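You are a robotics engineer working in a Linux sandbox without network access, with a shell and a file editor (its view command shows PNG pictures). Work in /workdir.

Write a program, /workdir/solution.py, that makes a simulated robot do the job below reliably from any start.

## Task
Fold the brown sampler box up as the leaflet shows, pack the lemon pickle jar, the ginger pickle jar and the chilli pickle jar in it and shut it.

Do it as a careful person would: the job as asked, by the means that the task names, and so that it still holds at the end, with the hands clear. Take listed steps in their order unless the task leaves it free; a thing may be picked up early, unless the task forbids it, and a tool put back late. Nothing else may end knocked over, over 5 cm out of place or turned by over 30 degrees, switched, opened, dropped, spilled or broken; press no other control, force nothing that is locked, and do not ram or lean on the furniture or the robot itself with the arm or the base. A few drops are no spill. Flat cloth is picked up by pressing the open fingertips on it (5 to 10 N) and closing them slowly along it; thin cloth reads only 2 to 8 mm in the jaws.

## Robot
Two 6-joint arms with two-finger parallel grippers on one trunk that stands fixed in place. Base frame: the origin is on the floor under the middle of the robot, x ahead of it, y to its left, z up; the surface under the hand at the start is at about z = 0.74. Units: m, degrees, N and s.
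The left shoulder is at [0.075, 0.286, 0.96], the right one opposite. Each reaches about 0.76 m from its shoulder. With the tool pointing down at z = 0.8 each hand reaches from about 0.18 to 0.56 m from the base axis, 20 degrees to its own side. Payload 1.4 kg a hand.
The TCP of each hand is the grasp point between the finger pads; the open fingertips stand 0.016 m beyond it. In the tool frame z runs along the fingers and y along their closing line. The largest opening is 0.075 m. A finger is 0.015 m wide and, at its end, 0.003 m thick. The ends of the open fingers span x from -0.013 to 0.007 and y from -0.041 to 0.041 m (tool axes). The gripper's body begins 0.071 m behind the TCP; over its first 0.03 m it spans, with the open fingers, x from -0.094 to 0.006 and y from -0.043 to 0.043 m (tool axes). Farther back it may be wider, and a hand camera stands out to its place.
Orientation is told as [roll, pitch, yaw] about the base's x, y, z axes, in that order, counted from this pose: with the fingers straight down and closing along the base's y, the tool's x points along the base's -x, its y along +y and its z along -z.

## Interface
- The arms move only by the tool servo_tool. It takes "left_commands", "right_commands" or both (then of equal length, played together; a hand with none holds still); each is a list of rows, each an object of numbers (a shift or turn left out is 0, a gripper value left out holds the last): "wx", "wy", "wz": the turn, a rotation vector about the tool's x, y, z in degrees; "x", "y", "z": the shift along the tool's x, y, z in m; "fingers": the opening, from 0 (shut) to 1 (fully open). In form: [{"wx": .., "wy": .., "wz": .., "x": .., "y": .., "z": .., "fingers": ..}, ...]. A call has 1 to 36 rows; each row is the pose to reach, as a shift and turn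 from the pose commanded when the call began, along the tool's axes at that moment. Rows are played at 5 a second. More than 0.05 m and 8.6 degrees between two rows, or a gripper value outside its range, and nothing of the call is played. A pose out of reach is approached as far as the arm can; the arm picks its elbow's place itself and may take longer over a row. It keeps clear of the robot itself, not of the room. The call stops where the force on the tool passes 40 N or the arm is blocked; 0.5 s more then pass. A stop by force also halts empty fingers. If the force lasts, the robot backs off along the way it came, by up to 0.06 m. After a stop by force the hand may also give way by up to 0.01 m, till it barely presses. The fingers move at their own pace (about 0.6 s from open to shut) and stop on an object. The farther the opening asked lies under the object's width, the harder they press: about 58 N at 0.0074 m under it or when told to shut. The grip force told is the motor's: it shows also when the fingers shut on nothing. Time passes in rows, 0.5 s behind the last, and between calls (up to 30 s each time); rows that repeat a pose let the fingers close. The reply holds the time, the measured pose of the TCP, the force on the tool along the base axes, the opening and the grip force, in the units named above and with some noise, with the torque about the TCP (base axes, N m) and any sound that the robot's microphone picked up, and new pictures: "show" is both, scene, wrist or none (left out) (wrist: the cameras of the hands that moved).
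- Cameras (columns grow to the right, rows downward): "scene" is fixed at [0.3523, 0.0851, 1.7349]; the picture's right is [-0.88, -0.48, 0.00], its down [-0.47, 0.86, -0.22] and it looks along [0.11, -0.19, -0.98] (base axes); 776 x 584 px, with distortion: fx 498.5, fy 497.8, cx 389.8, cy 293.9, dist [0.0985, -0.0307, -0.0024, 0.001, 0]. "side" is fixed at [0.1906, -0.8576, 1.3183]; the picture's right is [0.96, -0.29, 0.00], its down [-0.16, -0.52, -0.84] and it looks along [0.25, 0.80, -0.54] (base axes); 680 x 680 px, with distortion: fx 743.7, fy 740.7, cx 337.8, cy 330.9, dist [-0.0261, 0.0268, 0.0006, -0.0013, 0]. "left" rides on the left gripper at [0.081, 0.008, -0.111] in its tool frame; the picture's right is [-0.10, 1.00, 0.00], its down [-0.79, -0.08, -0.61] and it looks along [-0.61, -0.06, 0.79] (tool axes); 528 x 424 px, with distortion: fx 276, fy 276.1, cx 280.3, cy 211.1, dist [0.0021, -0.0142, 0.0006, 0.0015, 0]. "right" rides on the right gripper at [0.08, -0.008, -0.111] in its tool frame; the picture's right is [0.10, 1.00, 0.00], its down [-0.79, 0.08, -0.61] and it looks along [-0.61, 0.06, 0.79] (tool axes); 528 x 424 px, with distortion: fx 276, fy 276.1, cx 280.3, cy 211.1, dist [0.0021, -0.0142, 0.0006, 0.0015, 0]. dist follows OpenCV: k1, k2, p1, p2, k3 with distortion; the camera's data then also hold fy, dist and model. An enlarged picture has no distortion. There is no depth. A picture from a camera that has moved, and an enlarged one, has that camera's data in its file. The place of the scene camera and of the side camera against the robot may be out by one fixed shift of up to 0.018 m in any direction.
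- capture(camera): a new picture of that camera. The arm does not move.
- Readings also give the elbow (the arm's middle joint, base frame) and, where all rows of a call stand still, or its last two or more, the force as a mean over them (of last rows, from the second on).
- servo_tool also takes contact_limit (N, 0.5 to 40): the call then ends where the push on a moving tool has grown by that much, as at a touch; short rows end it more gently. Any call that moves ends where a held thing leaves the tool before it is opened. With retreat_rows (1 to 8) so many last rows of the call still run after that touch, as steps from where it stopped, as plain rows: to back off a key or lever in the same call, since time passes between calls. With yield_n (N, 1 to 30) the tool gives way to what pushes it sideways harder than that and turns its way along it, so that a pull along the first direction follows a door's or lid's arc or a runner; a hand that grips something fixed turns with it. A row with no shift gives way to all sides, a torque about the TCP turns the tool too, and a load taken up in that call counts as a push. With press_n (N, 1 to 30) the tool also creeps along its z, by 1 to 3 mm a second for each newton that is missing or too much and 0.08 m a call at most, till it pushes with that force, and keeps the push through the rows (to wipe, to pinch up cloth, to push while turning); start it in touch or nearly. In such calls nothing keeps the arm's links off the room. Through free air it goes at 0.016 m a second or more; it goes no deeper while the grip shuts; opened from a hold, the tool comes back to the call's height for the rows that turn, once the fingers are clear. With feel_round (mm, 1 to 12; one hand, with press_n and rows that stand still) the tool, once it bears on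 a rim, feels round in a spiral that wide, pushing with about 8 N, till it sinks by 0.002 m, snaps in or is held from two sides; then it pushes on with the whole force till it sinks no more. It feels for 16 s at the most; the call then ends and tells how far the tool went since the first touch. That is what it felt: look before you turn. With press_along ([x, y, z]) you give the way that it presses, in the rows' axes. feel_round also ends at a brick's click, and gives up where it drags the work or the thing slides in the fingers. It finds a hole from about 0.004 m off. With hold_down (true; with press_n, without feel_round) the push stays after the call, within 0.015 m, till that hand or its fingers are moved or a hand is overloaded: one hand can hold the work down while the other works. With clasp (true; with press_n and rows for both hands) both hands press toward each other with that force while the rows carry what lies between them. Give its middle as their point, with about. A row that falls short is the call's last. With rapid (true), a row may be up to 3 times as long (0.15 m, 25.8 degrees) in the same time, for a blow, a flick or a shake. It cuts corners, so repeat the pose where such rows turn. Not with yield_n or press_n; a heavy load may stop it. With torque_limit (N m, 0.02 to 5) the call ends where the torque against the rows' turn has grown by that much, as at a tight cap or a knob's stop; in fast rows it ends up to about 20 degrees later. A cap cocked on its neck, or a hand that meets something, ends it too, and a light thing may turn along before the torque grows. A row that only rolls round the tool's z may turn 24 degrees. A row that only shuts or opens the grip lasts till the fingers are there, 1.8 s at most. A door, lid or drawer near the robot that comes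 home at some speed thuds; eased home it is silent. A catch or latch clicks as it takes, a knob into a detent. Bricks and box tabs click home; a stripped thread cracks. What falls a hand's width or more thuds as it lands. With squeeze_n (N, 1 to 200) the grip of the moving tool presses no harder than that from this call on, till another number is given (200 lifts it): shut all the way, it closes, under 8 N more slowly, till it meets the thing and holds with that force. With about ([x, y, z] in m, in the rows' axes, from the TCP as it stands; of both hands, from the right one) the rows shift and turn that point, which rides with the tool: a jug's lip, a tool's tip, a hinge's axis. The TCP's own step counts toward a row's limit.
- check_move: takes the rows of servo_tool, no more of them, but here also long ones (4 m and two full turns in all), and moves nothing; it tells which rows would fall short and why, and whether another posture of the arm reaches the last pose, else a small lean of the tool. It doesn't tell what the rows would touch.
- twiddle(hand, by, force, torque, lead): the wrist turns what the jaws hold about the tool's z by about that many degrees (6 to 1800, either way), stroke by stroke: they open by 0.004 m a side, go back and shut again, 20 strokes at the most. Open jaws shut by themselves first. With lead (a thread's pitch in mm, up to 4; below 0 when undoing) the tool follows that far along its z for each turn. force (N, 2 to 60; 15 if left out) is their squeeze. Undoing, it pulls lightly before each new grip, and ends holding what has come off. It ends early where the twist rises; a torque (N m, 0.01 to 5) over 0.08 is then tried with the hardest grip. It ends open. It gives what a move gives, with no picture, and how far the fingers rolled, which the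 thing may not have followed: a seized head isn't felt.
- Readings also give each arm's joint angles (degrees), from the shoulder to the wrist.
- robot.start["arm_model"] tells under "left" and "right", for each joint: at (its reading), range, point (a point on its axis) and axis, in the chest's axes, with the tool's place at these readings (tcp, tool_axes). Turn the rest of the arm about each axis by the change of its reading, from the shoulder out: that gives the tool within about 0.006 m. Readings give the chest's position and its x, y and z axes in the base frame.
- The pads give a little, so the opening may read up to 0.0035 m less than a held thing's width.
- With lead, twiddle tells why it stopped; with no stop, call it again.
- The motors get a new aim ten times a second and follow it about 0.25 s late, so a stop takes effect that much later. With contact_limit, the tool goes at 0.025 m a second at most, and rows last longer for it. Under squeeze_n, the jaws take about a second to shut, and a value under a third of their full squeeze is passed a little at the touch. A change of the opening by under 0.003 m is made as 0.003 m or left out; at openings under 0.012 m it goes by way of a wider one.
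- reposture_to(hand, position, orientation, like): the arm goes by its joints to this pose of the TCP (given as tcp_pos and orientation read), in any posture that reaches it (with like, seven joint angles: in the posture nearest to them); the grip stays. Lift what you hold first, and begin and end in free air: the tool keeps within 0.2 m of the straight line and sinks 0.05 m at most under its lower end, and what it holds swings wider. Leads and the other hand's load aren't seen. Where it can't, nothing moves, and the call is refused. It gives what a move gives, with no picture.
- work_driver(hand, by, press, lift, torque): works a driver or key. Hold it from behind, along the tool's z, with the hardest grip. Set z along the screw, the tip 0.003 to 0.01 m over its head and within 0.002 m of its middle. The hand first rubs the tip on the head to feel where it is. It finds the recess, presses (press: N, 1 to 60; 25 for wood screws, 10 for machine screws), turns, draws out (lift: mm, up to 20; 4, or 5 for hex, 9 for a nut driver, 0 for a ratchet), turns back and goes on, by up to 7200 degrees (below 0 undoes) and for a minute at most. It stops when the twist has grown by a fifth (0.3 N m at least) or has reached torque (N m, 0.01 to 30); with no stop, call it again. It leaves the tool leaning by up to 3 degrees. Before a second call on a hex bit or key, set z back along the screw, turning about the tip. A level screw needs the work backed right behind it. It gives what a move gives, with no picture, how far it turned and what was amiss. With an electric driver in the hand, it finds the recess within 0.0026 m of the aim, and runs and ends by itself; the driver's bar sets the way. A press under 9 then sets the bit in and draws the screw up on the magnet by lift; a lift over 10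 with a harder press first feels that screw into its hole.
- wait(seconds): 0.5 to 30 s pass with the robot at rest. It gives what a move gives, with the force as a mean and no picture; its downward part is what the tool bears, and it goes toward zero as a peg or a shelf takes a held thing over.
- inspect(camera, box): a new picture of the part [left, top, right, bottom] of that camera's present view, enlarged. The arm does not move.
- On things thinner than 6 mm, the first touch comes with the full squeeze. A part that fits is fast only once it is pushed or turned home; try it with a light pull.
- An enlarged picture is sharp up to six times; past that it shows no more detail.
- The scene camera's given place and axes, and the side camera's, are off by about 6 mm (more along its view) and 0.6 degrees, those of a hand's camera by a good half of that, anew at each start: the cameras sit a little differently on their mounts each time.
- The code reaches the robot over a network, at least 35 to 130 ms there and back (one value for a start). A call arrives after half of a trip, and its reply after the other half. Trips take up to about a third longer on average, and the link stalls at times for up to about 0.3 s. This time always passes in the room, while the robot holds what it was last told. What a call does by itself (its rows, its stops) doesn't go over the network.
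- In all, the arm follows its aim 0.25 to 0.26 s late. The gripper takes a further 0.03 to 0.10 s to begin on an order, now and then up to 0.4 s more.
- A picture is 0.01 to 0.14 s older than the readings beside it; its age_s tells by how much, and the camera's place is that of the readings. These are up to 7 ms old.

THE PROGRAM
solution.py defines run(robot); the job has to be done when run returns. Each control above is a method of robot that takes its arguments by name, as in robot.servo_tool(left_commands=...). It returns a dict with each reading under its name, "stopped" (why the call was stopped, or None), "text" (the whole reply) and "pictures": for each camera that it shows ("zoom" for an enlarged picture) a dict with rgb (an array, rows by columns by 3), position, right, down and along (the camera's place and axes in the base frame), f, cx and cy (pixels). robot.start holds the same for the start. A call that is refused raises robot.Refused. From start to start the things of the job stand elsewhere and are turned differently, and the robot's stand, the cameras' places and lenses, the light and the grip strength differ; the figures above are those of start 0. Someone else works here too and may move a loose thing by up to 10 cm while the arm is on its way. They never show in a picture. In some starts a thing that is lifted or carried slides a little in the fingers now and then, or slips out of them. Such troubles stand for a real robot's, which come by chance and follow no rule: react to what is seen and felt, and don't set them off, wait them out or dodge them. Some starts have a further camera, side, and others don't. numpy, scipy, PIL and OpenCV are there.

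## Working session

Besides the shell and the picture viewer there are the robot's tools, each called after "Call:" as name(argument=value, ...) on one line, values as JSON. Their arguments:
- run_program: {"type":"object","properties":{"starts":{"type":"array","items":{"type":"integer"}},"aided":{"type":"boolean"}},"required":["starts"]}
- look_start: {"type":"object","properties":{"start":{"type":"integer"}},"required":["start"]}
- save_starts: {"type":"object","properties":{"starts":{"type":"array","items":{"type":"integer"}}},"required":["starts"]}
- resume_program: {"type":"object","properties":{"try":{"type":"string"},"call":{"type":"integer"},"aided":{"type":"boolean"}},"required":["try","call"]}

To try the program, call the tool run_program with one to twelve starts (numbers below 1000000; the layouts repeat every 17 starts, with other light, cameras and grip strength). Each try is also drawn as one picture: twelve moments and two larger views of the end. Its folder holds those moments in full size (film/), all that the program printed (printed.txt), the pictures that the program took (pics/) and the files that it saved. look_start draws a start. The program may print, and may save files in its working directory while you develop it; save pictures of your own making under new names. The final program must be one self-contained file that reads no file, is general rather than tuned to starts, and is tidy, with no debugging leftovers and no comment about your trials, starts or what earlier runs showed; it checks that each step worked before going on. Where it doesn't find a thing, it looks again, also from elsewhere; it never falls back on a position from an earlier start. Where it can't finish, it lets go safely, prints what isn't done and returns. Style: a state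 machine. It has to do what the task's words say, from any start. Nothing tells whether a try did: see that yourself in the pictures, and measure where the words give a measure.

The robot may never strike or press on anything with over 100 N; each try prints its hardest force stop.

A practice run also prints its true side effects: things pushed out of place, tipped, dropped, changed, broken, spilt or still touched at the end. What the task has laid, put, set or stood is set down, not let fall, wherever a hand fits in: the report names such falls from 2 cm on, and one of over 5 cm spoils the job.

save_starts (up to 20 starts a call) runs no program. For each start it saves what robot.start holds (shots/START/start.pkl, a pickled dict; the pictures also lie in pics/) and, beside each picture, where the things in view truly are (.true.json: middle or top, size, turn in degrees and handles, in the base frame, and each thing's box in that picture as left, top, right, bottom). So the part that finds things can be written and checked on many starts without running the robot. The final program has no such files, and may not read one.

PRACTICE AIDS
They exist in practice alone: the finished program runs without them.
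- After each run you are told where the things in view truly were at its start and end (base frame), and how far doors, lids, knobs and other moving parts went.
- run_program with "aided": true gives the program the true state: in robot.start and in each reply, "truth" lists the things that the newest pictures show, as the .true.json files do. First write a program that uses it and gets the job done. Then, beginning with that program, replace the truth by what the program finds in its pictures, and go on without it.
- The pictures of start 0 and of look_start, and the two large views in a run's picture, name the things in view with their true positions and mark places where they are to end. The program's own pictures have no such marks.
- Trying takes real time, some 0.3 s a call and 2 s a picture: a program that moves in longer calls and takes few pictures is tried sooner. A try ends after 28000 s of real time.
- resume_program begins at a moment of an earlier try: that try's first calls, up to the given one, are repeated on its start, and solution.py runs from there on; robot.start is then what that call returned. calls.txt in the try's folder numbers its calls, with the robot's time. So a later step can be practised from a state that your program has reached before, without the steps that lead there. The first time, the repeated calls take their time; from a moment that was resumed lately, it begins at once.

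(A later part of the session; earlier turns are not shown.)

```bash
cd /workdir; cat src/m3_rig.py
```

```text
# ---------------------------------------------------------------- where things are

class Trouble(Exception):
    """A step did not work."""


def require(condition, problem):
    if not condition:
        raise Trouble(problem)


def error_modes(chain, q):
    """How the fingertips' true pose departs from the read one, per standard deviation of each cause."""
    tip, R, points, axes = chain.forward(q)
    J = chain.jacobian(q)[2] * RAD
    shift, swing = np.vstack([np.eye(3), np.zeros((3, 3))]) / 1000, np.vstack([np.zeros((3, 3)), np.eye(3)]) * RAD
    load = np.cross(axes, tip - R[:, 2] * 0.12 - points)[:, 2] * 9.81
    base = swing - np.vstack([skew(tip - points[0]), np.zeros((3, 3))]) * RAD
    return np.hstack([shift * 6.3, base * 0.65, J[:, 3:] * 1.9, shift @ frame(axes[5], axes[4]), swing @ R * 0.3,
                      J * load * [0.06, 0.06, 0.06, 0.8, 0.8, 0.8], shift * 1.5, swing * 0.35])


class Tracker:
    """A Kalman filter over the box's pose and creases, the errors of the arms and the fixed camera, and the jars."""
    SOURCE = {'scene': slice(20, 26), 'left': slice(26, 53), 'right': slice(53, 80)}
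    JAR = {jar: 80 + 2 * i for i, jar in enumerate(LIDS)}

    def __init__(self):
        self.x = np.zeros(86)
        self.x[:3] = 0.4, -0.1, TABLE
        self.P = np.diag(np.r_[0.02, 0.02, 0.001, 0.002, 0.002, 0.06, np.full(14, 0.005), np.ones(66)] ** 2)
        self.posture = dict.fromkeys(HANDS, np.zeros(6))
        self.outline, self.locked = Outline(), set()

    @staticmethod
    def placed(x):
        return Frame(x[:3], turn([x[3], x[4], 0]) @ turn([0, 0, x[5]]))

    @property
    def state(self):
        return self.x.copy(), self.P.copy()

    @state.setter
    def state(self, state):
        self.x, self.P = state[0].copy(), state[1].copy()

    @property
    def box(self):
        return self.placed(self.x.copy())

    @box.setter
    def box(self, box):
        self.x[:3], self.x[3:5] = box.origin, rotvec(box.axes @ rot(UP, -self.heading))[:2]

    @property
    def heading(self):
        return self.x[5] / RAD

    def angle(self, name):
        return self.x[5 + NAMES.index(name)] / RAD

    def panel(self, name, box=None, **creases):
        """The frame in which a panel has its coordinates of the flat blank; the box may be given another frame or other angles."""
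        angles, box = [creases.get(crease, self.angle(crease)) * RAD for crease in NAMES[1:]], box or self.box
        R, t = (part[NAMES.index(name)] for part in unfold(angles))
        return Frame(box.point(t), box.axes @ R)

    def surface(self):
        return self.outline.surface(self.x[6:20])

    def reset(self, i, value, spread):
        self.P[i], self.P[:, i] = 0, 0
        self.x[i], self.P[i, i] = value, spread ** 2

    def expect(self, name, angle, spread):
        self.reset(5 + NAMES.index(name), angle * RAD, spread * RAD)

    def put(self, x, y, heading, spread):
        for i, value, scale in ((0, x, 0.001), (1, y, 0.001), (5, heading * RAD, 0.25 * RAD)):
            self.reset(i, value, spread * scale)

    def loosen(self, spread, **creases):
        """Allows for the box having slid by about this many millimetres, and for creases having moved, unless they are locked."""
        self.P[[0, 1, 5], [0, 1, 5]] += (spread * np.array([0.001, 0.001, 0.25 * RAD])) ** 2
        for name in creases.keys() - self.locked:
            self.P[5 + NAMES.index(name), 5 + NAMES.index(name)] += (creases[name] * RAD) ** 2

    def lock(self, name, angle):
        self.expect(name, angle, 0.3)
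        self.locked.add(name)

    def kept(self, hand, q):
        """The share of the arm's local error at the last look that still holds in this posture."""
        return math.exp(-np.sum((q - self.posture[hand]) ** 2))

    def error(self, hand, chain, q):
        return error_modes(chain, q) @ (self.x[self.SOURCE[hand]] * np.r_[np.ones(21), np.full(6, self.kept(hand, q))])

    def arrive(self, hand, q):
        local, kept = np.arange(self.SOURCE[hand].stop - 6, self.SOURCE[hand].stop), 0.9 * self.kept(hand, q)
        self.x[local] *= kept
        self.P[local] *= kept
        self.P[:, local] *= kept
        self.P[local, local] += 1 - kept ** 2
        self.posture[hand] = q

    def observe(self, view):
        """Updates the state from a view, if the box's edges are found in it; gives the fit or None."""
        self.loosen(0, **{name: 1 for name in NAMES[1:] if abs(self.angle(name)) > 6})
        M = np.zeros((26, len(self.x)))
        M[:20, :20], M[20:, self.SOURCE[view.camera]] = np.eye(20), view.modes

        def place(y):
            box, eye = self.placed(y), view.eye(y[20:])
            return y[6:20], eye.axes.T @ box.axes, eye.local(box.origin) / 1000

        y, S = M @ self.x, M @ self.P @ M.T
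        fit = fit_outline(view.picture, y, S, box_outline(self.outline, place), card_edges)
        if fit is None or fit['weight'].sum() < 3:
            return None
        fit['score'] = (fit['support'] - 0.4) @ fit['weight']
        fit['weight'] *= np.where(fit['tags'][:, 1], 0.25, 1)
        fit['quality'] = np.average(fit['support'], weights=fit['weight'])
        if fit['quality'] < 0.5:
            return None
        gain = np.linalg.solve(S + np.eye(26) * 1e-13, M @ self.P).T
        self.x = self.x + gain @ (fit['x'] - y)
        self.P = self.P + gain @ (fit['P'] - S) @ gain.T
        self.P = (self.P + self.P.T) / 2
        return fit

    def jar(self, jar):
        return np.r_[self.x[self.JAR[jar]:][:2], TABLE]

    def put_jar(self, jar, place, spread):
        for k in (0, 1):
            self.reset(self.JAR[jar] + k, place[k], spread / 1000)

    def sight(self, view, jar):
        """Updates the state from where a view shows a jar's lid; tells whether it does."""
        found = spot_lid(view.picture, self.eye(view), jar)
        if found is None:
            return False
        seen, i = self.eye(view).local(found[0]), self.JAR[jar]

        def miss(x):
            X = view.eye(view.modes @ x[self.SOURCE[view.camera]]).local((x[i], x[i + 1], LID_HEIGHT))
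            return X[:2] * seen[2] / X[2] - seen[:2]

        for moved in (np.linalg.norm(found[0][:2] - self.x[i:i + 2]) > 0.15, True):
            if moved:
                self.put_jar(jar, found[0], 100)
            error = miss(self.x)
            H = np.array([miss(self.x + d) - error for d in np.eye(len(self.x)) * 1e-5]).T / 1e-5
            S = H @ self.P @ H.T + np.eye(2) * (1.2 + 25 * max(0.88 - found[1], 0)) ** 2
            if error @ np.linalg.solve(S, error) < 14:
                break
        gain = np.linalg.solve(S, H @ self.P).T
        self.x, self.P = self.x - gain @ error, self.P - gain @ S @ gain.T
        return True

    def eye(self, view):
        return view.eye(view.modes @ self.x[self.SOURCE[view.camera]])


class View(collections.namedtuple('View', 'camera picture carrier mount modes')):
    """A picture with the read pose of what carries its camera, the mount on that, and the modes of its error."""

    def eye(self, error):
        R = turn(error[3:]) @ self.carrier.axes
        return Frame(self.carrier.origin + error[:3] + R @ self.mount[0], R @ self.mount[1])


# ---------------------------------------------------------------- the robot

CHEST = np.array([[-0.1, -0.43, 0.80], [0.15, 0.43, 0.89]])


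def hand_balls(opening):
    """Balls that cover a hand, in the tool's axes from between the fingertips: x, y, z and radius."""
    finger = [(x, y + opening / 2, z, r) for x, y, z, r in (
        (2, 2, -5, 5), (-9, 2, -5, 5), (1, 4, -16, 6), (-17, 3, -16, 6), (0, 6, -29, 8), (-28, 4, -29, 7),
        (-3, 9, -45, 11), (-40, 5, -44, 9), (-6, 12, -65, 15), (-56, 6, -61, 11), (-74, 6, -77, 12))]
    finger += [(-15, 26, -100, 24), (-72, 22, -100, 22)]
    middle = [(-35, 0, -110, 28), (0, 0, -135, 36), (0, 0, -175, 45), (50, 0, -140, 12), (90, 0, -138, 20)]
    return np.array(finger + [(x, -y, z, r) for x, y, z, r in finger] + middle) / 1000


class Arm:
    """One arm: its kinematics, its camera's mount, its last readings and the pose last commanded."""
    STIFFNESS = np.array([250, 400, 350, 11, 12, 10.0])

    def __init__(self, name, start, tracker):
        self.name, self.tracker = name, tracker
        self.chain = Chain(start['arm_model'][name], np.array(start['chest position']))
        self.read(start)
        self.command, self.opening = self.reading, self.width
        picture, (tip, R) = Picture(start['pictures'][name]), self.reading
        self.nominal = R.T @ (picture.position - tip), R.T @ picture.axes
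        self.mount = fit_mount(picture, *self.nominal)

    def read(self, reply):
        def value(key):
            return np.array(reply[f'{self.name}_{key}'])
        R = Rotation.from_euler('xyz', value('orientation'), degrees=True).as_matrix() @ DOWN
        self.reading = value('tcp_pos') + R[:, 2] * TIP, R
        self.q = value('joint angles')[Chain.JOINTS] * RAD
        self.width, self.grip, self.force = float(value('width')) * 1000, float(value('grip_force')), value('ft_force')

    @property
    def pose(self):
        """Where the fingertips truly are."""
        return self.true_pose(self.q, *self.reading)

    def true_pose(self, q, tip, R):
        error = self.tracker.error(self.name, self.chain, q)
        return Aim(tip + error[:3], turn(error[3:]) @ R)

    def radial(self, point):
        return bearing(point - self.chain.points[0])

    def solve(self, aim, q=None):
        """Posture and margin to the limits for an aim, and the pose to command so that the soft joints give its force."""
        q = self.chain.inverse(aim.tip, aim.R, q)[0]
        error = self.tracker.error(self.name, self.chain, q)
        tip, R = aim.tip - error[:3], turn(-error[3:]) @ aim.R
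        q, margin = self.chain.inverse(tip, R, q)
        if aim.force is not None:
            free_tip, free_R, J = self.chain.jacobian(q)
            lever = np.zeros(3) if aim.at is None else aim.at - aim.tip
            bent = q + J.T @ np.r_[aim.force, np.cross(lever, aim.force)] / self.STIFFNESS
            bent_tip, bent_R = self.chain.forward(bent)[:2]
            tip, R, margin = tip + bent_tip - free_tip, bent_R @ free_R.T @ R, min(margin, self.chain.margin(bent))
        return q, margin, (tip, R)

    def balls(self, Q, opening, errors=None):
        """Centres and radii of balls that cover the hand and the arm, for a stack of postures with these errors of pose."""
        errors = self.errors(Q) if errors is None else errors
        tip, R, points, _ = self.chain.forward(Q)
        hand, k = hand_balls(opening), np.linspace(0, 1, 5)[:, None]
        offsets = hand[:, :3] @ R.transpose(0, 2, 1)
        links = [points[:, None, a] * (1 - k) + points[:, None, a + 1] * k for a in (2, 3)]
        centres = np.concatenate([(tip + errors[:, :3])[:, None] + offsets + np.cross(errors[:, None, 3:], offsets)] + links, 1)
        return centres, np.r_[hand[:, 3], np.full(5, 0.05), np.full(5, 0.045)]

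    def errors(self, Q):
        return np.array([self.tracker.error(self.name, self.chain, q) for q in Q])


class Rig:
    """Moves the arms through aims and takes pictures."""

    def __init__(self, robot, tracker):
        self.robot, self.tracker, self.heard = robot, tracker, ''
        self.arms = {name: Arm(name, robot.start, tracker) for name in HANDS}
        self.scene = {key: value for key, value in robot.start['pictures']['scene'].items() if key != 'rgb'}
        self.scene_size = robot.start['pictures']['scene']['rgb'].shape[1::-1]

    def rows(self, ways, pace):
        """Evenly spaced commands for each hand, with the hands' aims kept in step."""
        rows = {name: [] for name in ways}
        last = {name: (self.arms[name].command, self.arms[name].q) for name in ways}
        for i in range(max(map(len, ways.values()))):
            legs = {}
            for name, aims in ways.items():
                aim, (begin, q) = aims[min(i, len(aims) - 1)], last[name]
                if aim.tip is not None:
                    q, margin, end = self.arms[name].solve(aim, q)
                    require(margin > -3, 'a pose is out of reach')
                    last[name] = end, q
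                end = last[name][0]
                legs[name] = begin, end[0] - begin[0], rotvec(begin[1].T @ end[1]), aim.opening
            n = math.ceil(max(max(np.linalg.norm(d) / 0.04, np.linalg.norm(w) / (8.4 * RAD), 0.01) for _, d, w, _ in legs.values()) / pace)
            for name, ((tip, R), d, w, opening) in legs.items():
                rows[name] += [(tip + d * k / n, R @ turn(w * k / n), opening) for k in range(1, n + 1)]
        return rows

    def move(self, ways, pace=1.0, holding=False, **options):
        """Plays the aims of one hand or both. Unless a hand is holding a jar, card that leaves the jaws ends nothing."""
        rows = self.rows(ways, pace)
        while any(rows.values()):
            commands = {}
            for name, poses in rows.items():
                tip0, R0 = self.arms[name].command
                commands[name + '_commands'] = [
                    dict(zip(('x', 'y', 'z', 'wx', 'wy', 'wz'), np.r_[R0.T @ (tip - tip0 - (R - R0)[:, 2] * TIP), rotvec(R0.T @ R) / RAD].tolist()),
                         **({} if opening is None else {'fingers': float(np.clip(opening / 75, 0, 1))}))
                    for tip, R, opening in poses[:36]]
            reply = self.take(self.call('servo_tool', **commands, **options))
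            row = re.search(r'stopped in row (\d+)', reply['text'])
            missed = any(float(far) > 0.008 or float(askew) > 4 for far, askew in re.findall(r'short by ([\d.]+) m and ([\d.]+)', reply['text']))
            done, short = int(row.group(1)) if row else 36, reply['stopped'] or missed
            for name, poses in rows.items():
                arm, played = self.arms[name], poses[:done]
                arm.command = arm.reading if short or 'now the measured one' in reply['text'] else played[-1][:2]
                arm.opening = next((row[2] for row in reversed(played) if row[2] is not None), arm.opening)
            if short:
                require('held thing left' in reply['text'] and not holding, reply['stopped'] or 'a pose is out of reach')
                rows = {name: self.bridge(self.arms[name].command, poses[min(done, len(poses) - 1):]) for name, poses in rows.items()}
            else:
                rows = {name: poses[36:] for name, poses in rows.items()}

    @staticmethod
    def bridge(begin, poses):
        """The remaining commands, led into from where a stop left the hand."""
        (tip, R), (end_tip, end_R, opening) = begin, poses[0]
        return [(tip + (end_tip - tip) * k, R @ turn(rotvec(R.T @ end_R) * k), opening) for k in (1 / 3, 2 / 3)] + poses

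    def call(self, control, **arguments):
        try:
            reply = getattr(self.robot, control)(**arguments)
        except self.robot.Refused as refusal:
            raise Trouble(str(refusal)) from refusal
        self.heard += reply['text']
        return reply

    def take(self, reply):
        for arm in self.arms.values():
            arm.read(reply)
        return reply

    def wait(self, seconds):
        self.take(self.call('wait', seconds=seconds))

    def view(self, camera, centre=None, half=0.3):
        """A new view, with the robot masked out; the fixed camera's may be enlarged round a point."""
        if centre is None or camera in HANDS:
            reply = self.call('capture', camera=camera)
        else:
            X = np.array([self.scene[key] for key in ('right', 'down', 'along')]) @ (centre - self.scene['position'])
            uv, reach = X[:2] / X[2] * self.scene['f'] + [self.scene['cx'], self.scene['cy']], half * self.scene['f'] / X[2]
            window = np.r_[np.maximum(uv - reach, 0), np.minimum(uv + reach, self.scene_size)].astype(int).tolist()
            reply = self.call('inspect', camera=camera, box=window)
        picture = Picture(reply['pictures'].get('zoom') or reply['pictures'][camera])
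        if camera in HANDS:
            arm = self.arms[camera]
            if arm.width > 74 and arm.mount[2] < 0.9:
                arm.mount = max(arm.mount, fit_mount(picture, *arm.nominal), key=lambda mount: mount[2])
            self.tracker.arrive(camera, arm.q)
            R = picture.axes @ arm.nominal[1].T
            view = View(camera, picture, Frame(picture.position - R @ arm.nominal[0], R), arm.mount, error_modes(arm.chain, arm.q))
            for piece in hand_pieces(arm.width):
                picture.hide((piece - arm.mount[0]) @ arm.mount[1], 1)
        else:
            view = View(camera, picture, Frame(picture.position, picture.axes), (np.zeros(3), np.eye(3)),
                        np.diag([0.008] * 3 + [0.6 * RAD] * 3))
        eye = self.tracker.eye(view)
        picture.hide(eye.local(np.array(list(itertools.product(*CHEST.T)))) / 1000, 3)
        for name, arm in self.arms.items():
            if name != camera:
                centres, radii = arm.balls(arm.q[None], arm.width)
                picture.hide_balls(eye.local(centres[0]) / 1000, radii + 0.012)
        return view


class Planner:
    """Finds ways for an arm that keep clear of the room, the box, the jars and the other arm."""

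    def __init__(self, rig, hand, jars, depth, opening, load=0):
        self.depth = depth
        self.arm, self.opening, self.load, self.jars = rig.arms[hand], opening, load, np.reshape(list(jars), (-1, 3))
        other = rig.arms[HANDS[1 - HANDS.index(hand)]]
        centres, radii = other.balls(other.q[None], other.width)
        self.other = centres[0, radii > 0.0105], radii[radii > 0.0105] + 0.012
        self.card = cKDTree(rig.tracker.box.point(rig.tracker.surface()))

    def gaps(self, Q, errors=None):
        """For each posture, the least gap to each kind of obstacle."""
        C, r = self.arm.balls(Q, self.opening, errors)
        if self.load:
            C, r = np.concatenate([C, C[:, [0, 13]].mean(1)[:, None]], 1), np.r_[r, self.load]
        x, y, z = C.transpose(2, 0, 1)
        jar = np.hypot(np.maximum(np.linalg.norm(C[..., None, :2] - self.jars[:, :2], axis=-1) - 0.022, 0),
                       np.maximum(z - TABLE - 0.04, 0)[..., None]).min(2, initial=1)
        gaps = dict(table=z - TABLE, wall=(self.depth + 0.07 - x - y) * 0.71, jar=jar,
                    leaflet=np.maximum((0.71 + z - TABLE - x + y) * 0.58, (x + y - 0.6) * 0.71),
                    chest=np.linalg.norm(C - np.clip(C, *CHEST), axis=-1) - 0.25 * r,
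                    card=np.minimum(self.card.query(C, distance_upper_bound=0.09)[0], 0.09) - HALF / 1000,
                    arm=(np.linalg.norm(C[:, :, None] - self.other[0], axis=-1) - self.other[1]).min(2))
        return {kind: (gap - r).min(1) for kind, gap in gaps.items()}

    def rate(self, aims, ignore=()):
        """The least gap in millimetres along these aims, or less than any gap where one is out of reach."""
        Q, q = [], None
        for aim in aims:
            q, margin, _ = self.arm.solve(aim, q)
            if margin < 1 or q[2] < 14 * RAD:
                return -1000
            Q.append(q)
        return min(gap.min() for kind, gap in self.gaps(np.array(Q)).items() if kind not in ignore) * 1000

    def route(self, goal):
        """Postures from the present one to the goal, and how badly they cut into the wanted gaps."""
        chain, rng = self.arm.chain, np.random.default_rng(0)
        ends = np.array([self.arm.q, goal])
        end_tips, end_gaps, end_errors = chain.forward(ends)[0], self.gaps(ends), self.arm.errors(ends)

        def dense(vias, degrees):
            knots = [ends[0], *vias, ends[1]]
            return np.vstack([np.linspace(a, b, int(np.abs(b - a).max() / (degrees * RAD)) + 2)[1:] for a, b in zip(knots, knots[1:])])

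        def cost(vias):
            Q = dense(vias, 2.5)
            travelled = np.linalg.norm(chain.forward(Q)[0][:, None] - end_tips, axis=2)
            short = sum(np.maximum(np.minimum(0.03, (end_gaps[kind] + 0.25 * travelled).min(1)) - 0.003 - gap, 0).sum()
                        for kind, gap in self.gaps(Q, np.linspace(*end_errors, len(Q))).items())
            return short * 3000 + len(Q), short

        low, high = np.maximum(chain.limits[:, 0] + 0.05, [-3, -3, 0.3, -3, 0.25, -3]), chain.limits[:, 1] - [0.05, 0.05, 0.1, 0.05, 0.25, 0.05]
        vias, best = [], cost([])
        for k in range(500 if best[1] > 0 else 0):
            fresh = k < 100 or not len(vias)
            around = np.linspace(*ends, 5)[1:4] if fresh else vias
            trial = around + rng.normal(size=(3, 6)) * (0.08 if fresh else rng.choice([0.03, 0.12]))
            trial = np.clip(trial + rng.normal(size=6) * (0.35 if fresh else 0.04), low, high)
            if (result := cost(trial)) < best:
                vias, best = trial, result
            if k > 160 and best[1] < 0.001:
                break
        return dense(vias, 6), best[1]
```

```bash
cd /workdir; cat src/m4_hands.py
```

```text
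# ---------------------------------------------------------------- moves and looks that all steps share

REST = {'left': Aim(np.array([0.27, 0.27, 0.95]), facing(0)), 'right': Aim(np.array([0.27, -0.42, 0.95]), facing(0))}
SHUT = Aim(opening=0)

# Grips on a jar, each reaching farther than the last: the hand's pitch, and how far the fingertips pass the jar's middle.
GRIPS = ((22, 3), (30, 5), (38, 7), (45, 8), (50, 8), (55, 8), (59, 7), (62, 5), (62, 1), (62, -3))

# How a jar is moved: by which hand, in which grip, and how far the hand is swung round at the jar and at its new place.
Move = collections.namedtuple('Move', 'hand grip swing place last_swing')


def raised(aim, millimetres, opening=None):
    return Aim(aim.tip + UP * millimetres / 1000, aim.R, aim.opening if opening is None else opening)


def withdrawn(aim, millimetres, opening=None):
    return Aim(aim.tip - aim.R[:, 2] * millimetres / 1000, aim.R, aim.opening if opening is None else opening)


class Hands:
    """What the two hands can do with the box, and what they know of it."""

    def __init__(self, robot):
        self.tracker = Tracker()
        self.rig = Rig(robot, self.tracker)
        self.arms = self.rig.arms
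        self.found, self.done, self.pinching = set(), set(), set()
        self.depth, self.pinch_radius, self.tipped = 0.70, 20, None

    def go(self, hand, aims, **options):
        self.rig.move({hand: aims}, **options)

    def planner(self, hand, opening, without=None, load=0):
        return Planner(self.rig, hand, [self.tracker.jar(jar) for jar in LIDS if jar in self.found - {without}], self.depth, opening, load)

    def travel(self, hand, goal):
        """Goes to an aim by a way that keeps clear of everything."""
        arm = self.arms[hand]
        q, margin, _ = arm.solve(goal)
        require(margin > 0, 'a pose is out of reach')
        opening = arm.width if goal.opening is None else goal.opening
        postures, cut = self.planner(hand, max(opening, arm.width)).route(q)
        require(cut < 0.15, f'the {hand} hand finds no free way')
        aims = [arm.true_pose(q, *arm.chain.forward(q)[:2])._replace(opening=goal.opening) for q in postures[:-1]]
        self.go(hand, aims + [goal], squeeze_n=200)

    def rest(self, hand):
        if np.linalg.norm(self.arms[hand].pose.tip - REST[hand].tip) > 0.04:
            self.travel(hand, REST[hand])

    def rest_both(self):
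        for hand in HANDS:
            self.rest(hand)

    def view(self, camera):
        return self.rig.view(camera, self.tracker.box.point((-60, 0, 30)))

    def search(self, headings):
        """Finds the box anew in the fixed camera's picture."""
        view, tracker = self.rig.view('scene'), self.tracker
        before, found = tracker.state, []
        for place in spot_box(view.picture, tracker.eye(view), tracker.surface(), tracker.box.origin, headings):
            tracker.put(*place, 10)
            found.append(self.explain([view], 0))
            tracker.state = before
        state = max(found, key=lambda fit: fit[0])[2]
        require(state, 'the box is not to be seen')
        tracker.state = state

    def explain(self, views, slide, guesses=({},), spread=0):
        """The best fit to these views, if the box has slid by about this much: score, support and state."""
        tracker, before, best = self.tracker, self.tracker.state, (0, 0, None)
        for guess in guesses:
            tracker.loosen(slide)
            for crease, angle in guess.items():
                tracker.expect(crease, angle, spread)
            fits = [fit for view in views if (fit := tracker.observe(view))]
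            score = sum(fit['score'] for fit in fits)
            if score > best[0]:
                best = score, min(fit['quality'] for fit in fits), tracker.state
            tracker.state = before
        return best

    def locate(self, *cameras, guesses=({},), spread=9):
        """Looks at the box with these cameras, and searches for it if they do not show it where it was.
        Of several guesses at the angles of its creases, the one that leads to the best fit is taken."""
        views = [self.view(camera) for camera in cameras]
        score, quality, state = self.explain(views, 0, guesses, spread)
        if quality < 0.66:
            slid = self.explain(views, 15, guesses, spread)
            if slid[0] > 1.3 * score + 0.5 and slid[1] > 0.6:
                state = slid[2]
        if state is None:
            if 'scene' not in cameras:
                return self.locate('scene', *cameras, guesses=guesses, spread=spread)
            self.search(self.tracker.heading + np.arange(-40, 41, 5))
            state = self.explain(views, 0, guesses, spread)[2]
        self.tracker.state = state or self.tracker.state
        if 'scene' in cameras and self.slope() < 85:
            self.notice_moved_jars(views[cameras.index('scene')])

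    def slope(self):
        return self.tracker.angle('back') + self.tracker.angle('lid')

    def measure(self, crease, angles, *cameras):
        """The angle of a crease that has been worked and should now be near one of these angles."""
        self.locate(*cameras, guesses=[{crease: angle} for angle in angles])
        return self.tracker.angle(crease)

    def approach(self, hand, goal, *cameras):
        """Goes to goal() and looks, until that place holds still."""
        for _ in range(3):
            aim = goal()
            self.travel(hand, aim)
            self.locate(*cameras, hand)
            if np.linalg.norm(goal().tip - aim.tip) < 0.015:
                return
        raise Trouble('the box does not stay where it was seen')

    def pinch(self, hand, aim, thinnest, thickest, what):
        self.go(hand, [aim._replace(opening=0)] * 4, squeeze_n=200)
        if self.arms[hand].grip < 30:
            self.go(hand, [SHUT])
        require(thinnest < self.arms[hand].width < thickest, f'{what} is not in the jaws')

    def squeeze(self, hand, newtons):
        """Shuts the jaws with a limited force, until they have come to rest."""
        arm = self.arms[hand]
        for _ in range(5):
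            before = arm.width
            self.go(hand, [SHUT], squeeze_n=newtons)
            if arm.grip > 0.75 * newtons and abs(arm.width - before) < 2 or arm.width < 1:
                break

    def hold_down(self, hand, u, v, pitch):
        """Pins the blank to the table with the shut fingertips."""
        def aim():
            tip = self.tracker.box.point((u, v, 3))
            return Aim(tip, facing(self.arms[hand].radial(tip), pitch), 0)

        self.approach(hand, lambda: raised(aim(), 60))
        self.go(hand, [raised(aim(), z) for z in (25, 12, 6, 2)] + [aim()._replace(force=-UP * n) for n in (6, 12, 18)])

    def lift_off(self, hand):
        self.go(hand, [raised(self.arms[hand].pose, z) for z in (10, 70)])

    def side(self, s, u=0):
        return self.tracker.box.crease((u, s * 81.5, HALF), (0, s, 0), (-1, 0, 0))

    def front(self, v=0):
        return self.tracker.box.crease((86.5, v, HALF), (1, 0, 0), ALONG)

    def on_far_wall(self, angle, opening, radius=20, force=None):
        return self.side(-1, -42).astride(angle, opening, radius, 24, force)

    def press_far_wall(self, angle, newtons):
        """Keeps the pinched far wall at an angle and the tray pressed on the table."""
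        self.go('right', [self.on_far_wall(angle, 0, self.pinch_radius, -UP * newtons)], pace=0.3)
        self.tracker.expect('far wall', angle, 2)

    def on_roll(self, v, z, opening, pitch):
        return self.front(v).jaws((-3.5, 0, z - HALF), 90, opening, pitch)

    def take_far_wall(self):
        if 'right' not in self.pinching:
            self.approach('right', lambda: self.on_far_wall(self.tracker.angle('far wall'), 40, 90))
            aim = self.on_far_wall(self.tracker.angle('far wall'), 40)
            self.go('right', [aim])
            self.pinch('right', aim, 1, 4.5, 'the far wall')
            self.pinching.add('right')
            self.pinch_radius = np.linalg.norm(self.side(-1).local(self.arms['right'].pose.tip)[::2])

    def take_front_wall(self):
        if 'left' not in self.pinching:
            self.approach('left', lambda: self.on_roll(10, 85, 40, 35))
            self.go('left', [self.on_roll(10, 12, 40, 35)])
            self.pinch('left', self.on_roll(10, 12, 0, 35), 7.5, 12, 'the front wall')
            self.pinching.add('left')

    def let_go(self, hand):
        """Opens the jaws off the wall that they pinch and draws them back."""
        if hand in self.pinching:
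            pose = self.arms[hand].pose._replace(opening=28)
            self.go(hand, [pose] * 3 + [withdrawn(pose, 25), raised(withdrawn(pose, 25), 50)], squeeze_n=200)
            self.pinching.discard(hand)
            self.tracker.loosen(2)

    def grip_on_box(self, hand):
        """A function that gives the hand's aim for a frame of the box that it holds."""
        box, grip = self.tracker.box, self.arms[hand].pose
        return lambda to: Aim(to.point(box.local(grip.tip)), to.axes @ box.axes.T @ grip.R)

    def way_to(self, place):
        return np.linspace((*self.tracker.box.origin[:2], self.tracker.heading), place, 7)

    def swept(self, *places):
        """The points of the table that the box passes over on its way to these places, with room to fold and to hold it."""
        u, v, _ = self.tracker.outline.cloud.T
        needed = self.tracker.outline.cloud[(u < 135) & (np.abs(v) < 105) | ('front wall' not in self.done)]
        return cKDTree(np.vstack([lying(*at).point(needed)[:, :2] for place in places for at in self.way_to(place)]))

    def carry(self, hand, place):
        """Slides the box, which the hand has pinched, to another place."""
        require(not self.jars_near(self.swept(place), 0.02), 'a jar stands in the way')
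        aim_for, places = self.grip_on_box(hand), self.way_to(place)
        if np.abs((places[-1] - places[0]) / (0.005, 0.005, 2)).max() > 1:
            aims = [raised(aim_for(lying(*at)), 2) for at in places]
            self.go(hand, aims + [raised(aims[-1], -2)], pace=0.5)
            self.tracker.put(*place, 4)
            self.locate('scene', hand)

    # ---- jars

    def jars_near(self, points, distance):
        return [jar for jar in LIDS if jar not in self.done and points.query(self.tracker.jar(jar)[:2])[0] < distance]

    def notice_moved_jars(self, view):
        for jar in self.found - self.done:
            seen = spot_lid(view.picture, self.tracker.eye(view), jar)
            if seen and seen[1] > 0.7 and np.linalg.norm((seen[0] - self.tracker.jar(jar))[:2]) > 0.025:
                self.tracker.put_jar(jar, seen[0], 10)

    def see_jars(self, camera):
        view = self.rig.view(camera)
        self.tracker.observe(view)
        seen = {jar for jar in LIDS if self.tracker.sight(view, jar)}
        self.found |= seen
        return seen

    def look_out(self, hand, place):
        """Brings the hand's camera to where it has this place in view, and tells the jars that it sees."""
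        arm = self.arms[hand]
        azimuth, distance = arm.radial(place), np.linalg.norm((place - arm.chain.points[0])[:2])
        tip = place + UP * 0.11 - rot(UP, azimuth)[:, 0] * max(distance - 0.57, 0.01)
        self.travel(hand, Aim(tip, facing(azimuth, np.clip((distance - 0.38) * 160, 10, 30)), 75))
        return self.see_jars(hand)

    def find_jars(self, wanted):
        missing = set(wanted) - self.see_jars('scene')
        for hand, x, y in (('left', 0.55, 0.1), ('right', 0.58, -0.08), ('left', 0.42, -0.05), ('right', 0.4, -0.3)):
            if missing:
                missing -= self.look_out(hand, np.array([x, y, TABLE]))
                self.rest(hand)
        require(not missing, 'not to be seen: the jar of ' + ' and '.join(sorted(missing)))
        self.depth = max([self.depth] + [self.tracker.jar(jar)[:2].sum() - 0.02 for jar in wanted])

    def jar_aim(self, hand, place, grip, swing, opening=68):
        """The fingertips astride a jar; the flatter the hand, the higher, so that its camera clears the table."""
        (c, s), azimuth = cs(grip[0]), self.arms[hand].radial(place) + swing
        height = np.clip(23 + 90 * s - 138 * c, 11, 34)
        return Aim(place + rot(UP, azimuth) @ (grip[1], 0, height) / 1000, facing(azimuth, grip[0]), opening)

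    def grasps(self, jar):
        """Ways to take a jar, the best first: merit, hand, grip and swing."""
        place, options = self.tracker.jar(jar), []
        for hand in HANDS:
            planner = self.planner(hand, 68, jar)
            for (rank, grip), swing in itertools.product(enumerate(GRIPS), (0, 25, -25)):
                aim = self.jar_aim(hand, place, grip, swing)
                room = planner.rate([self.above(aim), aim], ignore=('table', 'arm'))
                if room > -5:
                    options.append((min(room, 12) - 2.2 * rank - 0.1 * abs(swing) + 3 * (hand == 'left'), hand, grip, swing))
        return sorted(options, reverse=True)

    @staticmethod
    def above(aim):
        return raised(withdrawn(aim, 30), 55 - 30 * -aim.R[2, 2])

    def plan_move(self, jar, targets):
        """The best way to bring a jar to one of the targets (places, with the hand's azimuth there or None)."""
        for _, hand, grip, swing in self.grasps(jar):
            planner = self.planner(hand, 56, jar)
            for place, azimuth in targets:
                if np.linalg.norm((place - self.arms[hand].chain.points[0])[:2]) < 0.51 + grip[0] / 250:
                    for to in (0, 25, -25) if azimuth is None else (azimuth - self.arms[hand].radial(place),):
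                        aim = self.jar_aim(hand, place, grip, to)
                        if planner.rate([aim, raised(aim, 66)], ignore=('table', 'wall', 'arm')) > 0:
                            return Move(hand, grip, swing, place, to)
        return None

    def pick(self, jar, move):
        """Grips a jar as planned; tells whether it did, which it does not if the jar turns out to stand elsewhere."""
        hand, place = move.hand, self.tracker.jar(jar)
        self.rest(HANDS[1 - HANDS.index(hand)])
        require(jar in self.look_out(hand, place), f'the {jar} jar is not where it was seen')
        if np.linalg.norm(self.tracker.jar(jar) - place) > 0.02:
            return False
        place = self.tracker.jar(jar)
        self.travel(hand, self.above(self.jar_aim(hand, place, move.grip, move.swing, 75)))
        self.see_jars(hand)
        if np.linalg.norm(self.tracker.jar(jar) - place) > 0.015:
            return False
        aim = self.jar_aim(hand, self.tracker.jar(jar), move.grip, move.swing)
        self.go(hand, [self.above(aim), withdrawn(aim, 15), aim], pace=0.5)
        self.pinch(hand, aim, 38, 47, f'the {jar} jar')
        return True

    def set_down(self, jar, move):
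        """Carries a gripped jar upright, no higher than it must, and stands it at the planned place."""
        def between(k, height):
            swing = move.swing + (move.last_swing - move.swing) * k
            return raised(self.jar_aim(hand, begin + (move.place - begin) * k, move.grip, swing, 0), height)

        hand, begin, shares = move.hand, self.tracker.jar(jar), np.linspace(0, 1, 12)
        planner = self.planner(hand, 46, jar, 0.024)
        height = next((h for h in (18, 52) if planner.rate([between(k, h) for k in shares], ignore=('table', 'wall')) > 6), 66)
        self.go(hand, [between(k, height) for k in shares[[0, 3, 5, 8, 11]]] + [between(1, z) for z in (12, 5, 1, -1, -1)], pace=0.6, holding=True)
        require(self.arms[hand].width > 38, f'the {jar} jar slipped out of the jaws')
        self.tracker.put_jar(jar, move.place, 4)
        aim = between(1, 0)._replace(opening=54)
        self.go(hand, [aim] * 3 + [raised(aim, 25), raised(withdrawn(aim, 15), 70)])

    def shift_jar(self, jar, keep_clear):
        """Stands a jar at the nearest free place within easy reach that keeps clear of these points."""
        begin, others = self.tracker.jar(jar), [self.tracker.jar(other) for other in LIDS if other != jar]
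        spots = [np.array([(a + b) / 2, (a - b) / 2, TABLE]) for a in np.arange(self.depth, 0.5, -0.02) for b in np.arange(0.33, 0.68, 0.02)]
        spots = [spot for spot in spots if keep_clear.query(spot[:2])[0] > 0.038 and np.linalg.norm(spot - others, axis=1).min() > 0.052
                 and min(np.linalg.norm((spot - arm.chain.points[0])[:2]) for arm in self.arms.values()) < 0.645]
        spots.sort(key=lambda spot: np.linalg.norm(spot - begin) + 8 * max(0.075 - np.linalg.norm(spot - others, axis=1).min(), 0))
        move = self.plan_move(jar, [(spot, None) for spot in spots[:30]])
        require(move, f'there is no way to move the {jar} jar')
        if self.pick(jar, move):
            self.set_down(jar, move)
            self.see_jars(move.hand)
```

```bash
cd /workdir; sed -n 1,330p src/m5_job.py
```

```text
# ---------------------------------------------------------------- the job

# Where the box is worked on (x, y, heading), so that both arms reach the part in hand.
EAR_PLACE = (0.402, -0.05, 55)
ROLL_PLACE = (0.335, -0.125, 53)
TIP_PLACE = (0.41, -0.03, 48)
WING_PLACE = (0.415, -0.03, 60)
SHUT_PLACE = (0.396, -0.028, 75)

# The steps of the job in their order: the state that begins each, and what it gets done.
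STEPS = (('side_walls', ('far wall', 'near wall')), ('back_ears', ('near back ear', 'far back ear')),
         ('front_ears', ('near front ear', 'far front ear')), ('roll_front', ('front wall',)), ('back_wall', ('back wall',)),
         ('crease_lid', ('lid crease',)), ('wings', ('near wing', 'far wing')), ('flap', ('flap',)), ('pack', tuple(LIDS)),
         ('lower_lid', ('flap in the tray',)), ('press_lid', ('shut lid',)))

# The least angles at which the creases have to stay for the later steps.
LEAST = {'near back ear': 84, 'far back ear': 84, 'near front ear': 62, 'far front ear': 70, 'near wing': 86, 'far wing': 86, 'flap': 52}

POCKETS = ((26, -12), (-30, -42), (-30, 16))


class Job(Hands):
    """The state machine: each state does one step, checks it and names the next state."""

    def survey(self):
        self.rest_both()
        self.search(np.arange(-180, 180, 5))
        self.see_jars('scene')
        for hand, views in (('right', ((40, 0, 35), (20, 20, -35))), ('left', ((60, 20, 35), (90, 30, -35)))):
            for u, v, lean in views:
                tip = self.tracker.box.point((u, v, 130))
                tip[:2] = np.clip(tip[:2], (0.34, -0.07), (0.42, 0.05))
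                R = facing(self.arms[hand].radial(tip), 15) @ rot([1, 0, 0], lean * 0.6) @ rot(UP, lean)
                self.travel(hand, Aim(tip, R, 75))
                self.see_jars(hand)
            self.rest(hand)
        return self.clear_table

    def clear_table(self):
        """Moves those jars aside that stand where the box is going to be worked on."""
        places = (TIP_PLACE, WING_PLACE, SHUT_PLACE) if 'front wall' in self.done else (EAR_PLACE, ROLL_PLACE)
        if 'flap' not in self.done:
            self.find_jars([jar for jar in LIDS if jar not in self.done])
            swept = self.swept(*places)
            if in_the_way := self.jars_near(swept, 0.031):
                for jar in sorted(in_the_way, key=lambda jar: -self.tracker.jar(jar)[:2].sum()):
                    self.shift_jar(jar, swept)
                self.rest_both()
                return self.clear_table
        return self.next_step()

    def next_step(self):
        return next(getattr(self, state) for state, parts in STEPS if not self.done.issuperset(parts))

    # ---- side walls

    def side_walls(self):
        """Chooses a wall that is still to be raised, and the place on it where the right hand has most room."""
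        todo = [s for s in (-1, 1) if SIDES[s] + ' wall' not in self.done]
        if not todo:
            return self.next_step()
        planner, options = self.planner('right', 74), []
        for top, u, s in itertools.product((145, 135), (0, -25, 25, -50, 50), todo):
            crease = self.side(s, u)
            aims = [crease.finger(np.array([-14, 0, z]), 87, 74) for z in (60, 0)] + [self.clawing(crease, np.zeros(3), top + 3, 45)]
            room = min(25, planner.rate(aims, ignore=('table', 'card')))
            options.append((room - (145 - top) + self.tracker.angle(SIDES[s] + ' wall'), s, u, top))
        room, *self.hook = max(options, key=lambda option: option[0])
        if room < 0 and len(todo) == 2:
            return self.pull_blank
        require(room > -30, 'the side wall is out of reach')
        return self.claw_wall

    def pull_blank(self):
        """Draws the flat blank closer, with both fingertips on the table behind its far edge or its front edge."""
        def behind(pitch, gap, z, newtons=0):
            tip = self.tracker.box.point(np.add(edge, np.multiply(outward, gap)) + UP * z)
            return Aim(tip, facing(bearing(self.tracker.box.axes @ outward), pitch), 75, -UP * newtons)

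        offset = self.tracker.box.local(lying(*EAR_PLACE).origin)
        edge, outward = min((((-72, -131, 0), (0, -1, 0)), ((192.6, 0, 0), (1, 0, 0))), key=lambda option: offset @ option[1])
        stroke = np.clip(-offset @ outward, 30, 130)
        ways = [(hand, pitch) for pitch in (10, 20, 30, 40) for hand in ('right', 'left') if self.planner(hand, 75).rate(
            [behind(pitch, 24, 60), behind(pitch, 24, 0), behind(pitch, -stroke, 0)], ignore=('table', 'card', 'leaflet', 'arm')) > 3]
        require(ways, 'the blank is out of reach')
        hand, pitch = ways[0]
        self.approach(hand, lambda: behind(pitch, 18, 60), 'scene')
        self.go(hand, [behind(pitch, 18, z) for z in (25, 12, 6, 2)] + [behind(pitch, 18, 1, 4)] * 2)
        level = self.tracker.box.local(self.arms[hand].pose.tip)[2]
        self.go(hand, [behind(pitch, gap, level, 3) for gap in steps(18, 6 - stroke, 6)] + [behind(pitch, 10 - stroke, z) for z in (level, 15, 70)])
        self.tracker.put(*self.tracker.box.point(np.multiply(outward, -stroke))[:2], self.tracker.heading, 12)
        self.locate('scene', hand)
        self.rest(hand)
        return self.clear_table

    @staticmethod
    def clawing(crease, tip, lean, gap):
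        """The jaws shut on a wall's width, the inner finger pressed into the crease; less so, once the wall has risen."""
        k = ramp(lean, 105, 140)
        return crease.finger(tip, lean, gap, 0, force=-way(90 + 14 * k) * (27 - 5 * k))

    def claw_wall(self):
        """One finger stands in the crease, the other hooks the wall's edge, and the hand leans inward. The wall
        keeps half of that bend; once it stands steeply enough, the closing jaws turn it upright between them."""
        def stand(x, z, gap, newtons=0, lean=86.5):
            return crease.finger(np.array([x, 0, z]), lean, gap, force=-UP * newtons)._replace(at=None)

        def inner_tip():
            return crease.local(arm.pose.tip) - way(86.5 - 90) * arm.width / 2

        (s, u, top), arm = self.hook, self.arms['right']
        wall = SIDES[s] + ' wall'
        if self.tracker.angle(wall) < 5:
            self.approach('right', lambda: self.side(s, u).finger(np.array([-14, 0, 60]), 86.5, 73.5), 'scene')
        else:
            self.approach('right', lambda: self.side(s, u).finger(np.array([-14, 0, 40]), 86.5, 73.5))
        crease = self.side(s, u)
        self.go('right', [stand(-14, z, 73.5) for z in (25, 12, 6, 3)] + [stand(-14, 2, 73.5, n) for n in (5, 10, 10)])
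        level = inner_tip()[2]
        self.go('right', [stand(-10, level, 61.5, 12)] + [stand(-3, level, 49.5, n) for n in (12, 12, 27, 27)])
        self.tracker.loosen(2, **{wall: 15})
        self.squeeze('right', 24)
        if arm.width < 8:
            return self.bend_wall
        width, tip = arm.width, inner_tip()
        self.go('right', [self.clawing(crease, tip, lean, width) for lean in [88.5] + steps(88.5, top, 6) + [top] * 2])
        held = arm.width > width - 12
        self.go('right', [crease.finger(tip, top, 57.5, force=-UP * 10)] * 2 + [crease.finger(tip + UP * 5, top, 59.5)]
                + [crease.finger(tip + (-9, 0, 8), lean, 68) for lean in steps(top, 86.5)] + [stand(-14, 40, 73.5)], squeeze_n=200)
        self.tracker.expect(wall, self.tracker.angle(wall) / 2 + 26 * held, 12)
        return self.claw_wall

    def bend_wall(self):
        """Pinches the upright wall and bends it far enough inward that it stays up."""
        s, u, _ = self.hook
        wall, crease = SIDES[s] + ' wall', self.side(s, u)
        self.go('right', [crease.astride(88, 14, 3), crease.astride(88, 14, 15)], squeeze_n=200)
        self.pinch('right', crease.astride(88, 0, 15), 1, 4.5, f'the {wall}')
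        self.tracker.expect(wall, 86, 3)
        self.tracker.loosen(4)
        self.locate('right')
        self.carry('right', EAR_PLACE)
        crease = self.side(s, self.tracker.box.local(self.arms['right'].pose.tip)[0])
        self.go('right', [crease.astride(angle, 0, 15) for angle in steps(88, 145)])
        self.rig.wait(15)
        require(self.arms['right'].width > 1, f'the {wall} slipped out of the jaws')
        self.go('right', [crease.astride(angle, 0, 15) for angle in steps(145, 82)] + [crease.astride(82, 30, r) for r in (17, 25, 95)])
        self.tracker.expect(wall, 72, 7)
        self.tracker.loosen(4)
        self.locate('right', 'scene')
        require(self.tracker.angle(wall) > 60, f'the {wall} does not stay up')
        self.done.add(wall)
        return self.side_walls

    # ---- ears

    def back_ears(self):
        self.place_tray(EAR_PLACE)
        self.hold_down('left', 165, 20, 25)
        for s in SIDES:
            self.fold_ear('right', f'{SIDES[s]} back ear', lambda: self.back_ear_aims(s))
        self.lift_off('left')
        return self.front_ears

    def place_tray(self, place):
        """Brings the tray back to its place, should it have slid away."""
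        if np.abs((self.way_to(place)[0] - place) / (0.01, 0.012, 4)).max() > 1:
            self.take_far_wall()
            self.carry('right', place)
            self.let_go('right')

    def front_ears(self):
        self.rest('left')
        self.take_far_wall()
        self.press_far_wall(84, 12)
        self.fold_ear('left', 'near front ear', self.near_front_ear_aims)
        self.fold_ear('left', 'far front ear', self.far_front_ear_aims)
        self.press_far_wall(84, 0)
        return self.roll_front

    def fold_ear(self, hand, ear, aims):
        if ear not in self.done:
            self.approach(hand, lambda: aims()[0])
            self.go(hand, aims())
            self.tracker.loosen(2, **{ear.split()[0] + ' wall': 6})
            require(self.measure(ear, (LEAST[ear] + 8, 50, 10), hand, 'scene') > LEAST[ear], f'the {ear} does not stay in')
            self.done.add(ear)

    def at_ear(self, s, end, along, inside, height=26, gap=0, lean=86, pitch=0, yaw=0, push=(0, 0)):
        """The inner fingertip, told from the hinge of an ear at the back (end -1) or the front (end 1)."""
        wall, crease, beyond = self.tracker.angle(SIDES[s] + ' wall'), self.side(s, end * 83.2), ALONG * -end
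        inward, (c, n) = way(wall + 90), cs(pitch)
        tip = way(wall) * height + inward * inside + beyond * along
        aim = crease.aim(tip, -way(lean) * c - ALONG * n, rot(np.cross(beyond, inward), yaw) @ ALONG, gap, beyond * push[0] + inward * push[1], tip)
        return aim._replace(tip=aim.tip + aim.R[:, 1] * np.sign(aim.R[:, 1] @ crease.axes[:, 0]) * gap / 2000)

    def back_ear_aims(self, s):
        """One finger sweeps the ear round and squeezes it against the side wall, which the other finger backs.
        The hand leans away from the ear at first, so that it pushes low down and does not tip the wall over."""
        def sweep(angle, height=26):
            c, n = cs(angle)
            return self.at_ear(s, -1, 45 * c + 12 * ramp(angle, 50, 100), np.interp(angle, (70, 150), (45, 40)) * n - 5 * c, height,
                               np.interp(angle, (20, 75, 100, 150), (0, 58, 57, 36)), np.interp(angle, (-20, 15, 30, 80), (82, 67, 67, 86)),
                               np.interp(angle, (20, 80), (10 - 10 * s, 28)), np.interp(angle, (10, 45, 60, 100), (22, 48, 48, 0)), np.array([-n, c]) * 2.5 * ramp(angle, 0, 60))

        def astride(along, inside, gap, pitch=28, height=24):
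            return self.at_ear(s, -1, along, inside, height, gap, pitch=pitch)

        return [sweep(-20, 75), sweep(-20, 45)] + [sweep(angle) for angle in [-20] + steps(-20, 150, 10)] \
            + [astride(-30, 20, 32), astride(-41, 12, 24)] + [astride(-41, 4.5, 6)._replace(opening=0)] * 5 \
            + [astride(-41, 14, 26)] * 2 + [astride(-41, 14, 26, 25, 55), astride(-35, 14, 26, 15, 80)]

    def near_front_ear_aims(self):
        def sweep(angle, height=26):
            c, n = cs(angle)
            inside = 43 * n - 5 * c
            return self.at_ear(1, 1, 44 * c + 8 * ramp(angle, 0, 70), inside, height, max(0, inside + 12), np.interp(angle, (30, 110), (60, 86)),
                               10 - 6 * ramp(angle, 0, 70), 0, np.array([-n, c]) * 2.5 * ramp(angle, 0, 60))

        return [sweep(-20, 75), sweep(-20, 45)] + [sweep(angle) for angle in [-20] + steps(-20, 140, 10) + [140] * 4] \
            + [self.at_ear(1, 1, -27, 30, height, 42, pitch=pitch) for height, pitch in ((26, 4), (50, 8), (75, 14))]

    def far_front_ear_aims(self):
        """The shut fingers draw the ear in and press it against its wall, which the other hand holds."""
        def sweep(angle, height=28):
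            c, n = cs(angle)
            crease = self.front(-84 + 46 * n - 14 * max(c, 0) + 9 * ramp(angle, 100, 150))
            return crease.jaws((46 * c - 3.3, 0, height), 75, 0, np.interp(angle, (0, 90, 140), (32, 26, 33)), np.array([-n, c, 0]) * 3 * ramp(angle, 0, 60))

        return [sweep(-15, 80), sweep(-15, 50)] + [sweep(angle) for angle in [-15] + steps(-15, 165, 10) + [165] * 4 + steps(165, 115)] + [sweep(115, 85)]

    # ---- front wall

    def get_under_front(self):
        """Sets the near wall upright; then the right hand lifts the tray so that the left fingers get under the front wall."""
        def beside(angle, up=0):
            return self.side(1, 45).jaws(way(angle) * 38 + way(angle - 90) * 5 + UP * up, min(angle, 86) / 2 + 40, 0)

        def low(u, z):
            return self.front(25).jaws((u - 86.5, 0, z - HALF), 47, 0, 18)

        self.approach('left', lambda: beside(40, 45))
        self.go('left', [beside(40)] + [beside(angle) for angle in steps(40, 96) + [96] * 3 + steps(96, 55, 3)] + [beside(40), beside(40, 45)])
        self.tracker.expect('near wall', 73, 4)
        self.approach('left', lambda: low(205, 70))
        grip = self.arms['right'].pose
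        self.go('right', [raised(grip, 26)._replace(R=rot(self.tracker.box.axes[:, 1], -6) @ grip.R)], pace=0.25)
        self.go('left', [low(212, 40), low(210, 11), low(168, 9)])
        self.go('right', [raised(grip, 12)], pace=0.3)

    def roll_front(self):
        """One left finger raises the front wall and rolls the inner wall over the ears; the other backs the front wall.
        The inner wall is rocked on the way, which lets an ear that it has caught creep back into its place."""
        def behind(front, roll, closing=0):
            """The inner finger behind the inner wall, with the front wall at one angle and the roll at another."""
            radius = 23 + 10 * max(ramp(front, 55, 90), ramp(roll, 22, 60))
            tip = way(front) * 49.1 + way(front + roll / 2) * 6.9 + way(front + roll) * radius + way(front + roll - 90) * 3
            lean, gap = np.interp(closing, (90, 135, 175), (60, 85, 90)), np.interp(closing, (90, 135, 175), (60, 37, 13))
            return self.front(25).finger(tip, lean - 13 * ramp(roll, 22, 10), gap * ramp(roll, 22, 72), pitch=16)

        self.take_far_wall()
        self.carry('right', ROLL_PLACE)
        front, roll = self.tracker.angle('front'), min(90, self.tracker.angle('top') + self.tracker.angle('inner'))
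        if front < 20:
            self.get_under_front()
            front, roll = 5, 10
        else:
            entry = behind(front - 8, roll - 12)
            self.travel('left', withdrawn(entry, 60))
            self.go('left', [entry])
        self.press_far_wall(76, 15)
        self.go('left', [behind(a, max(roll, 10 + a * 0.13)) for a in steps(front, 90, 7)])
        self.press_far_wall(88, 15)
        self.go('left', [behind(90, a) for a in steps(max(roll, 22), 90) + [100, 112, 112, 100, 88, 88] * 4])
        self.go('left', [behind(90, a, a) for a in steps(84, 175, 6)])
        self.pinch('left', Aim(), 7.5, 12, 'the rolled front wall')
        self.pinching.add('left')
        for name, angle in (('front', 90), ('top', 64), ('inner', 116), ('near wall', 89), ('far wall', 89), ('near front ear', 90), ('far front ear', 90)):
            self.tracker.expect(name, angle, 2)
        self.locate('left')
        self.go('left', [self.on_roll(25, 20, 13, 16)] * 2 + [self.on_roll(42, 20, 13, 35)] + [self.on_roll(42, 20, 8.3, 35)] * 4)
        self.press_far_wall(88, 0)
        self.let_go('right')
        return self.lock_front

    def on_top(self, u, v, z, newtons=0, lean=(0, 0.1)):
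        return self.tracker.box.aim((u, v, z), (*lean, -1), (-1, 0, 0), 0, -UP * newtons)

    def lock_front(self):
        """The left hand keeps the roll together while the right fingertips press its tabs into the slots."""
        def on_top(z, newtons=0):
            return self.on_top(81.5, -48, z, newtons)

        self.approach('right', lambda: on_top(85))
        self.rig.heard = ''
        self.go('right', [on_top(z) for z in (66, 60, 56)] + [on_top(53, n) for n in (4, 8, 12)])
        for newtons in (18, 23, 27, 29, 31, 31, 33, 33):
            if 'click' not in self.rig.heard:
                self.go('right', [on_top(52, newtons - 2), on_top(52, newtons)])
                self.rig.wait(2)
        self.go('right', [on_top(55), on_top(100)])
        require('click' in self.rig.heard, 'the tabs did not click into their slots')
        self.done.add('front wall')
        for name, angle in (('front', 89.5), ('top', 77), ('inner', 102), ('near wall', 89), ('far wall', 89), ('near front ear', 90), ('far front ear', 90)):
            self.tracker.lock(name, angle)
        self.rest('right')
        self.let_go('left')
        return self.back_wall

    # ---- back wall, wings and flap

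    def prepare_tipping(self):
        """Sets up the function that tips the tray, which the left hand holds, about a line across it: it gives the
        tray's frame and the hand's aim. The tray slides on the table meanwhile, so that the hand stays within reach."""
        box, aim_for = self.tracker.box, self.grip_on_box('left')

        def tipped(angle, hinge):
            c, s = cs(angle)
            axes, edge = box.axes @ rot(ALONG, -angle), box.point((hinge + (83 - hinge) * (1 - c) + 30 * s, 0, 0))
            tray = Frame(edge - axes[:, 0] * hinge / 1000, axes)
            return tray, aim_for(tray)._replace(at=edge - box.axes[:, 0] * 0.049)
        self.tipped = tipped

    def level_tray(self):
        """Lays the tray flat again, if the left hand holds it tipped."""
        if self.tipped:
            tipped, self.tipped = self.tipped, None
            tray, flat = tipped(0, 0)
            angle = -rotvec(self.arms['left'].pose.R @ flat.R.T) @ tray.axes[:, 1] / RAD
            if abs(angle) > 4:
```

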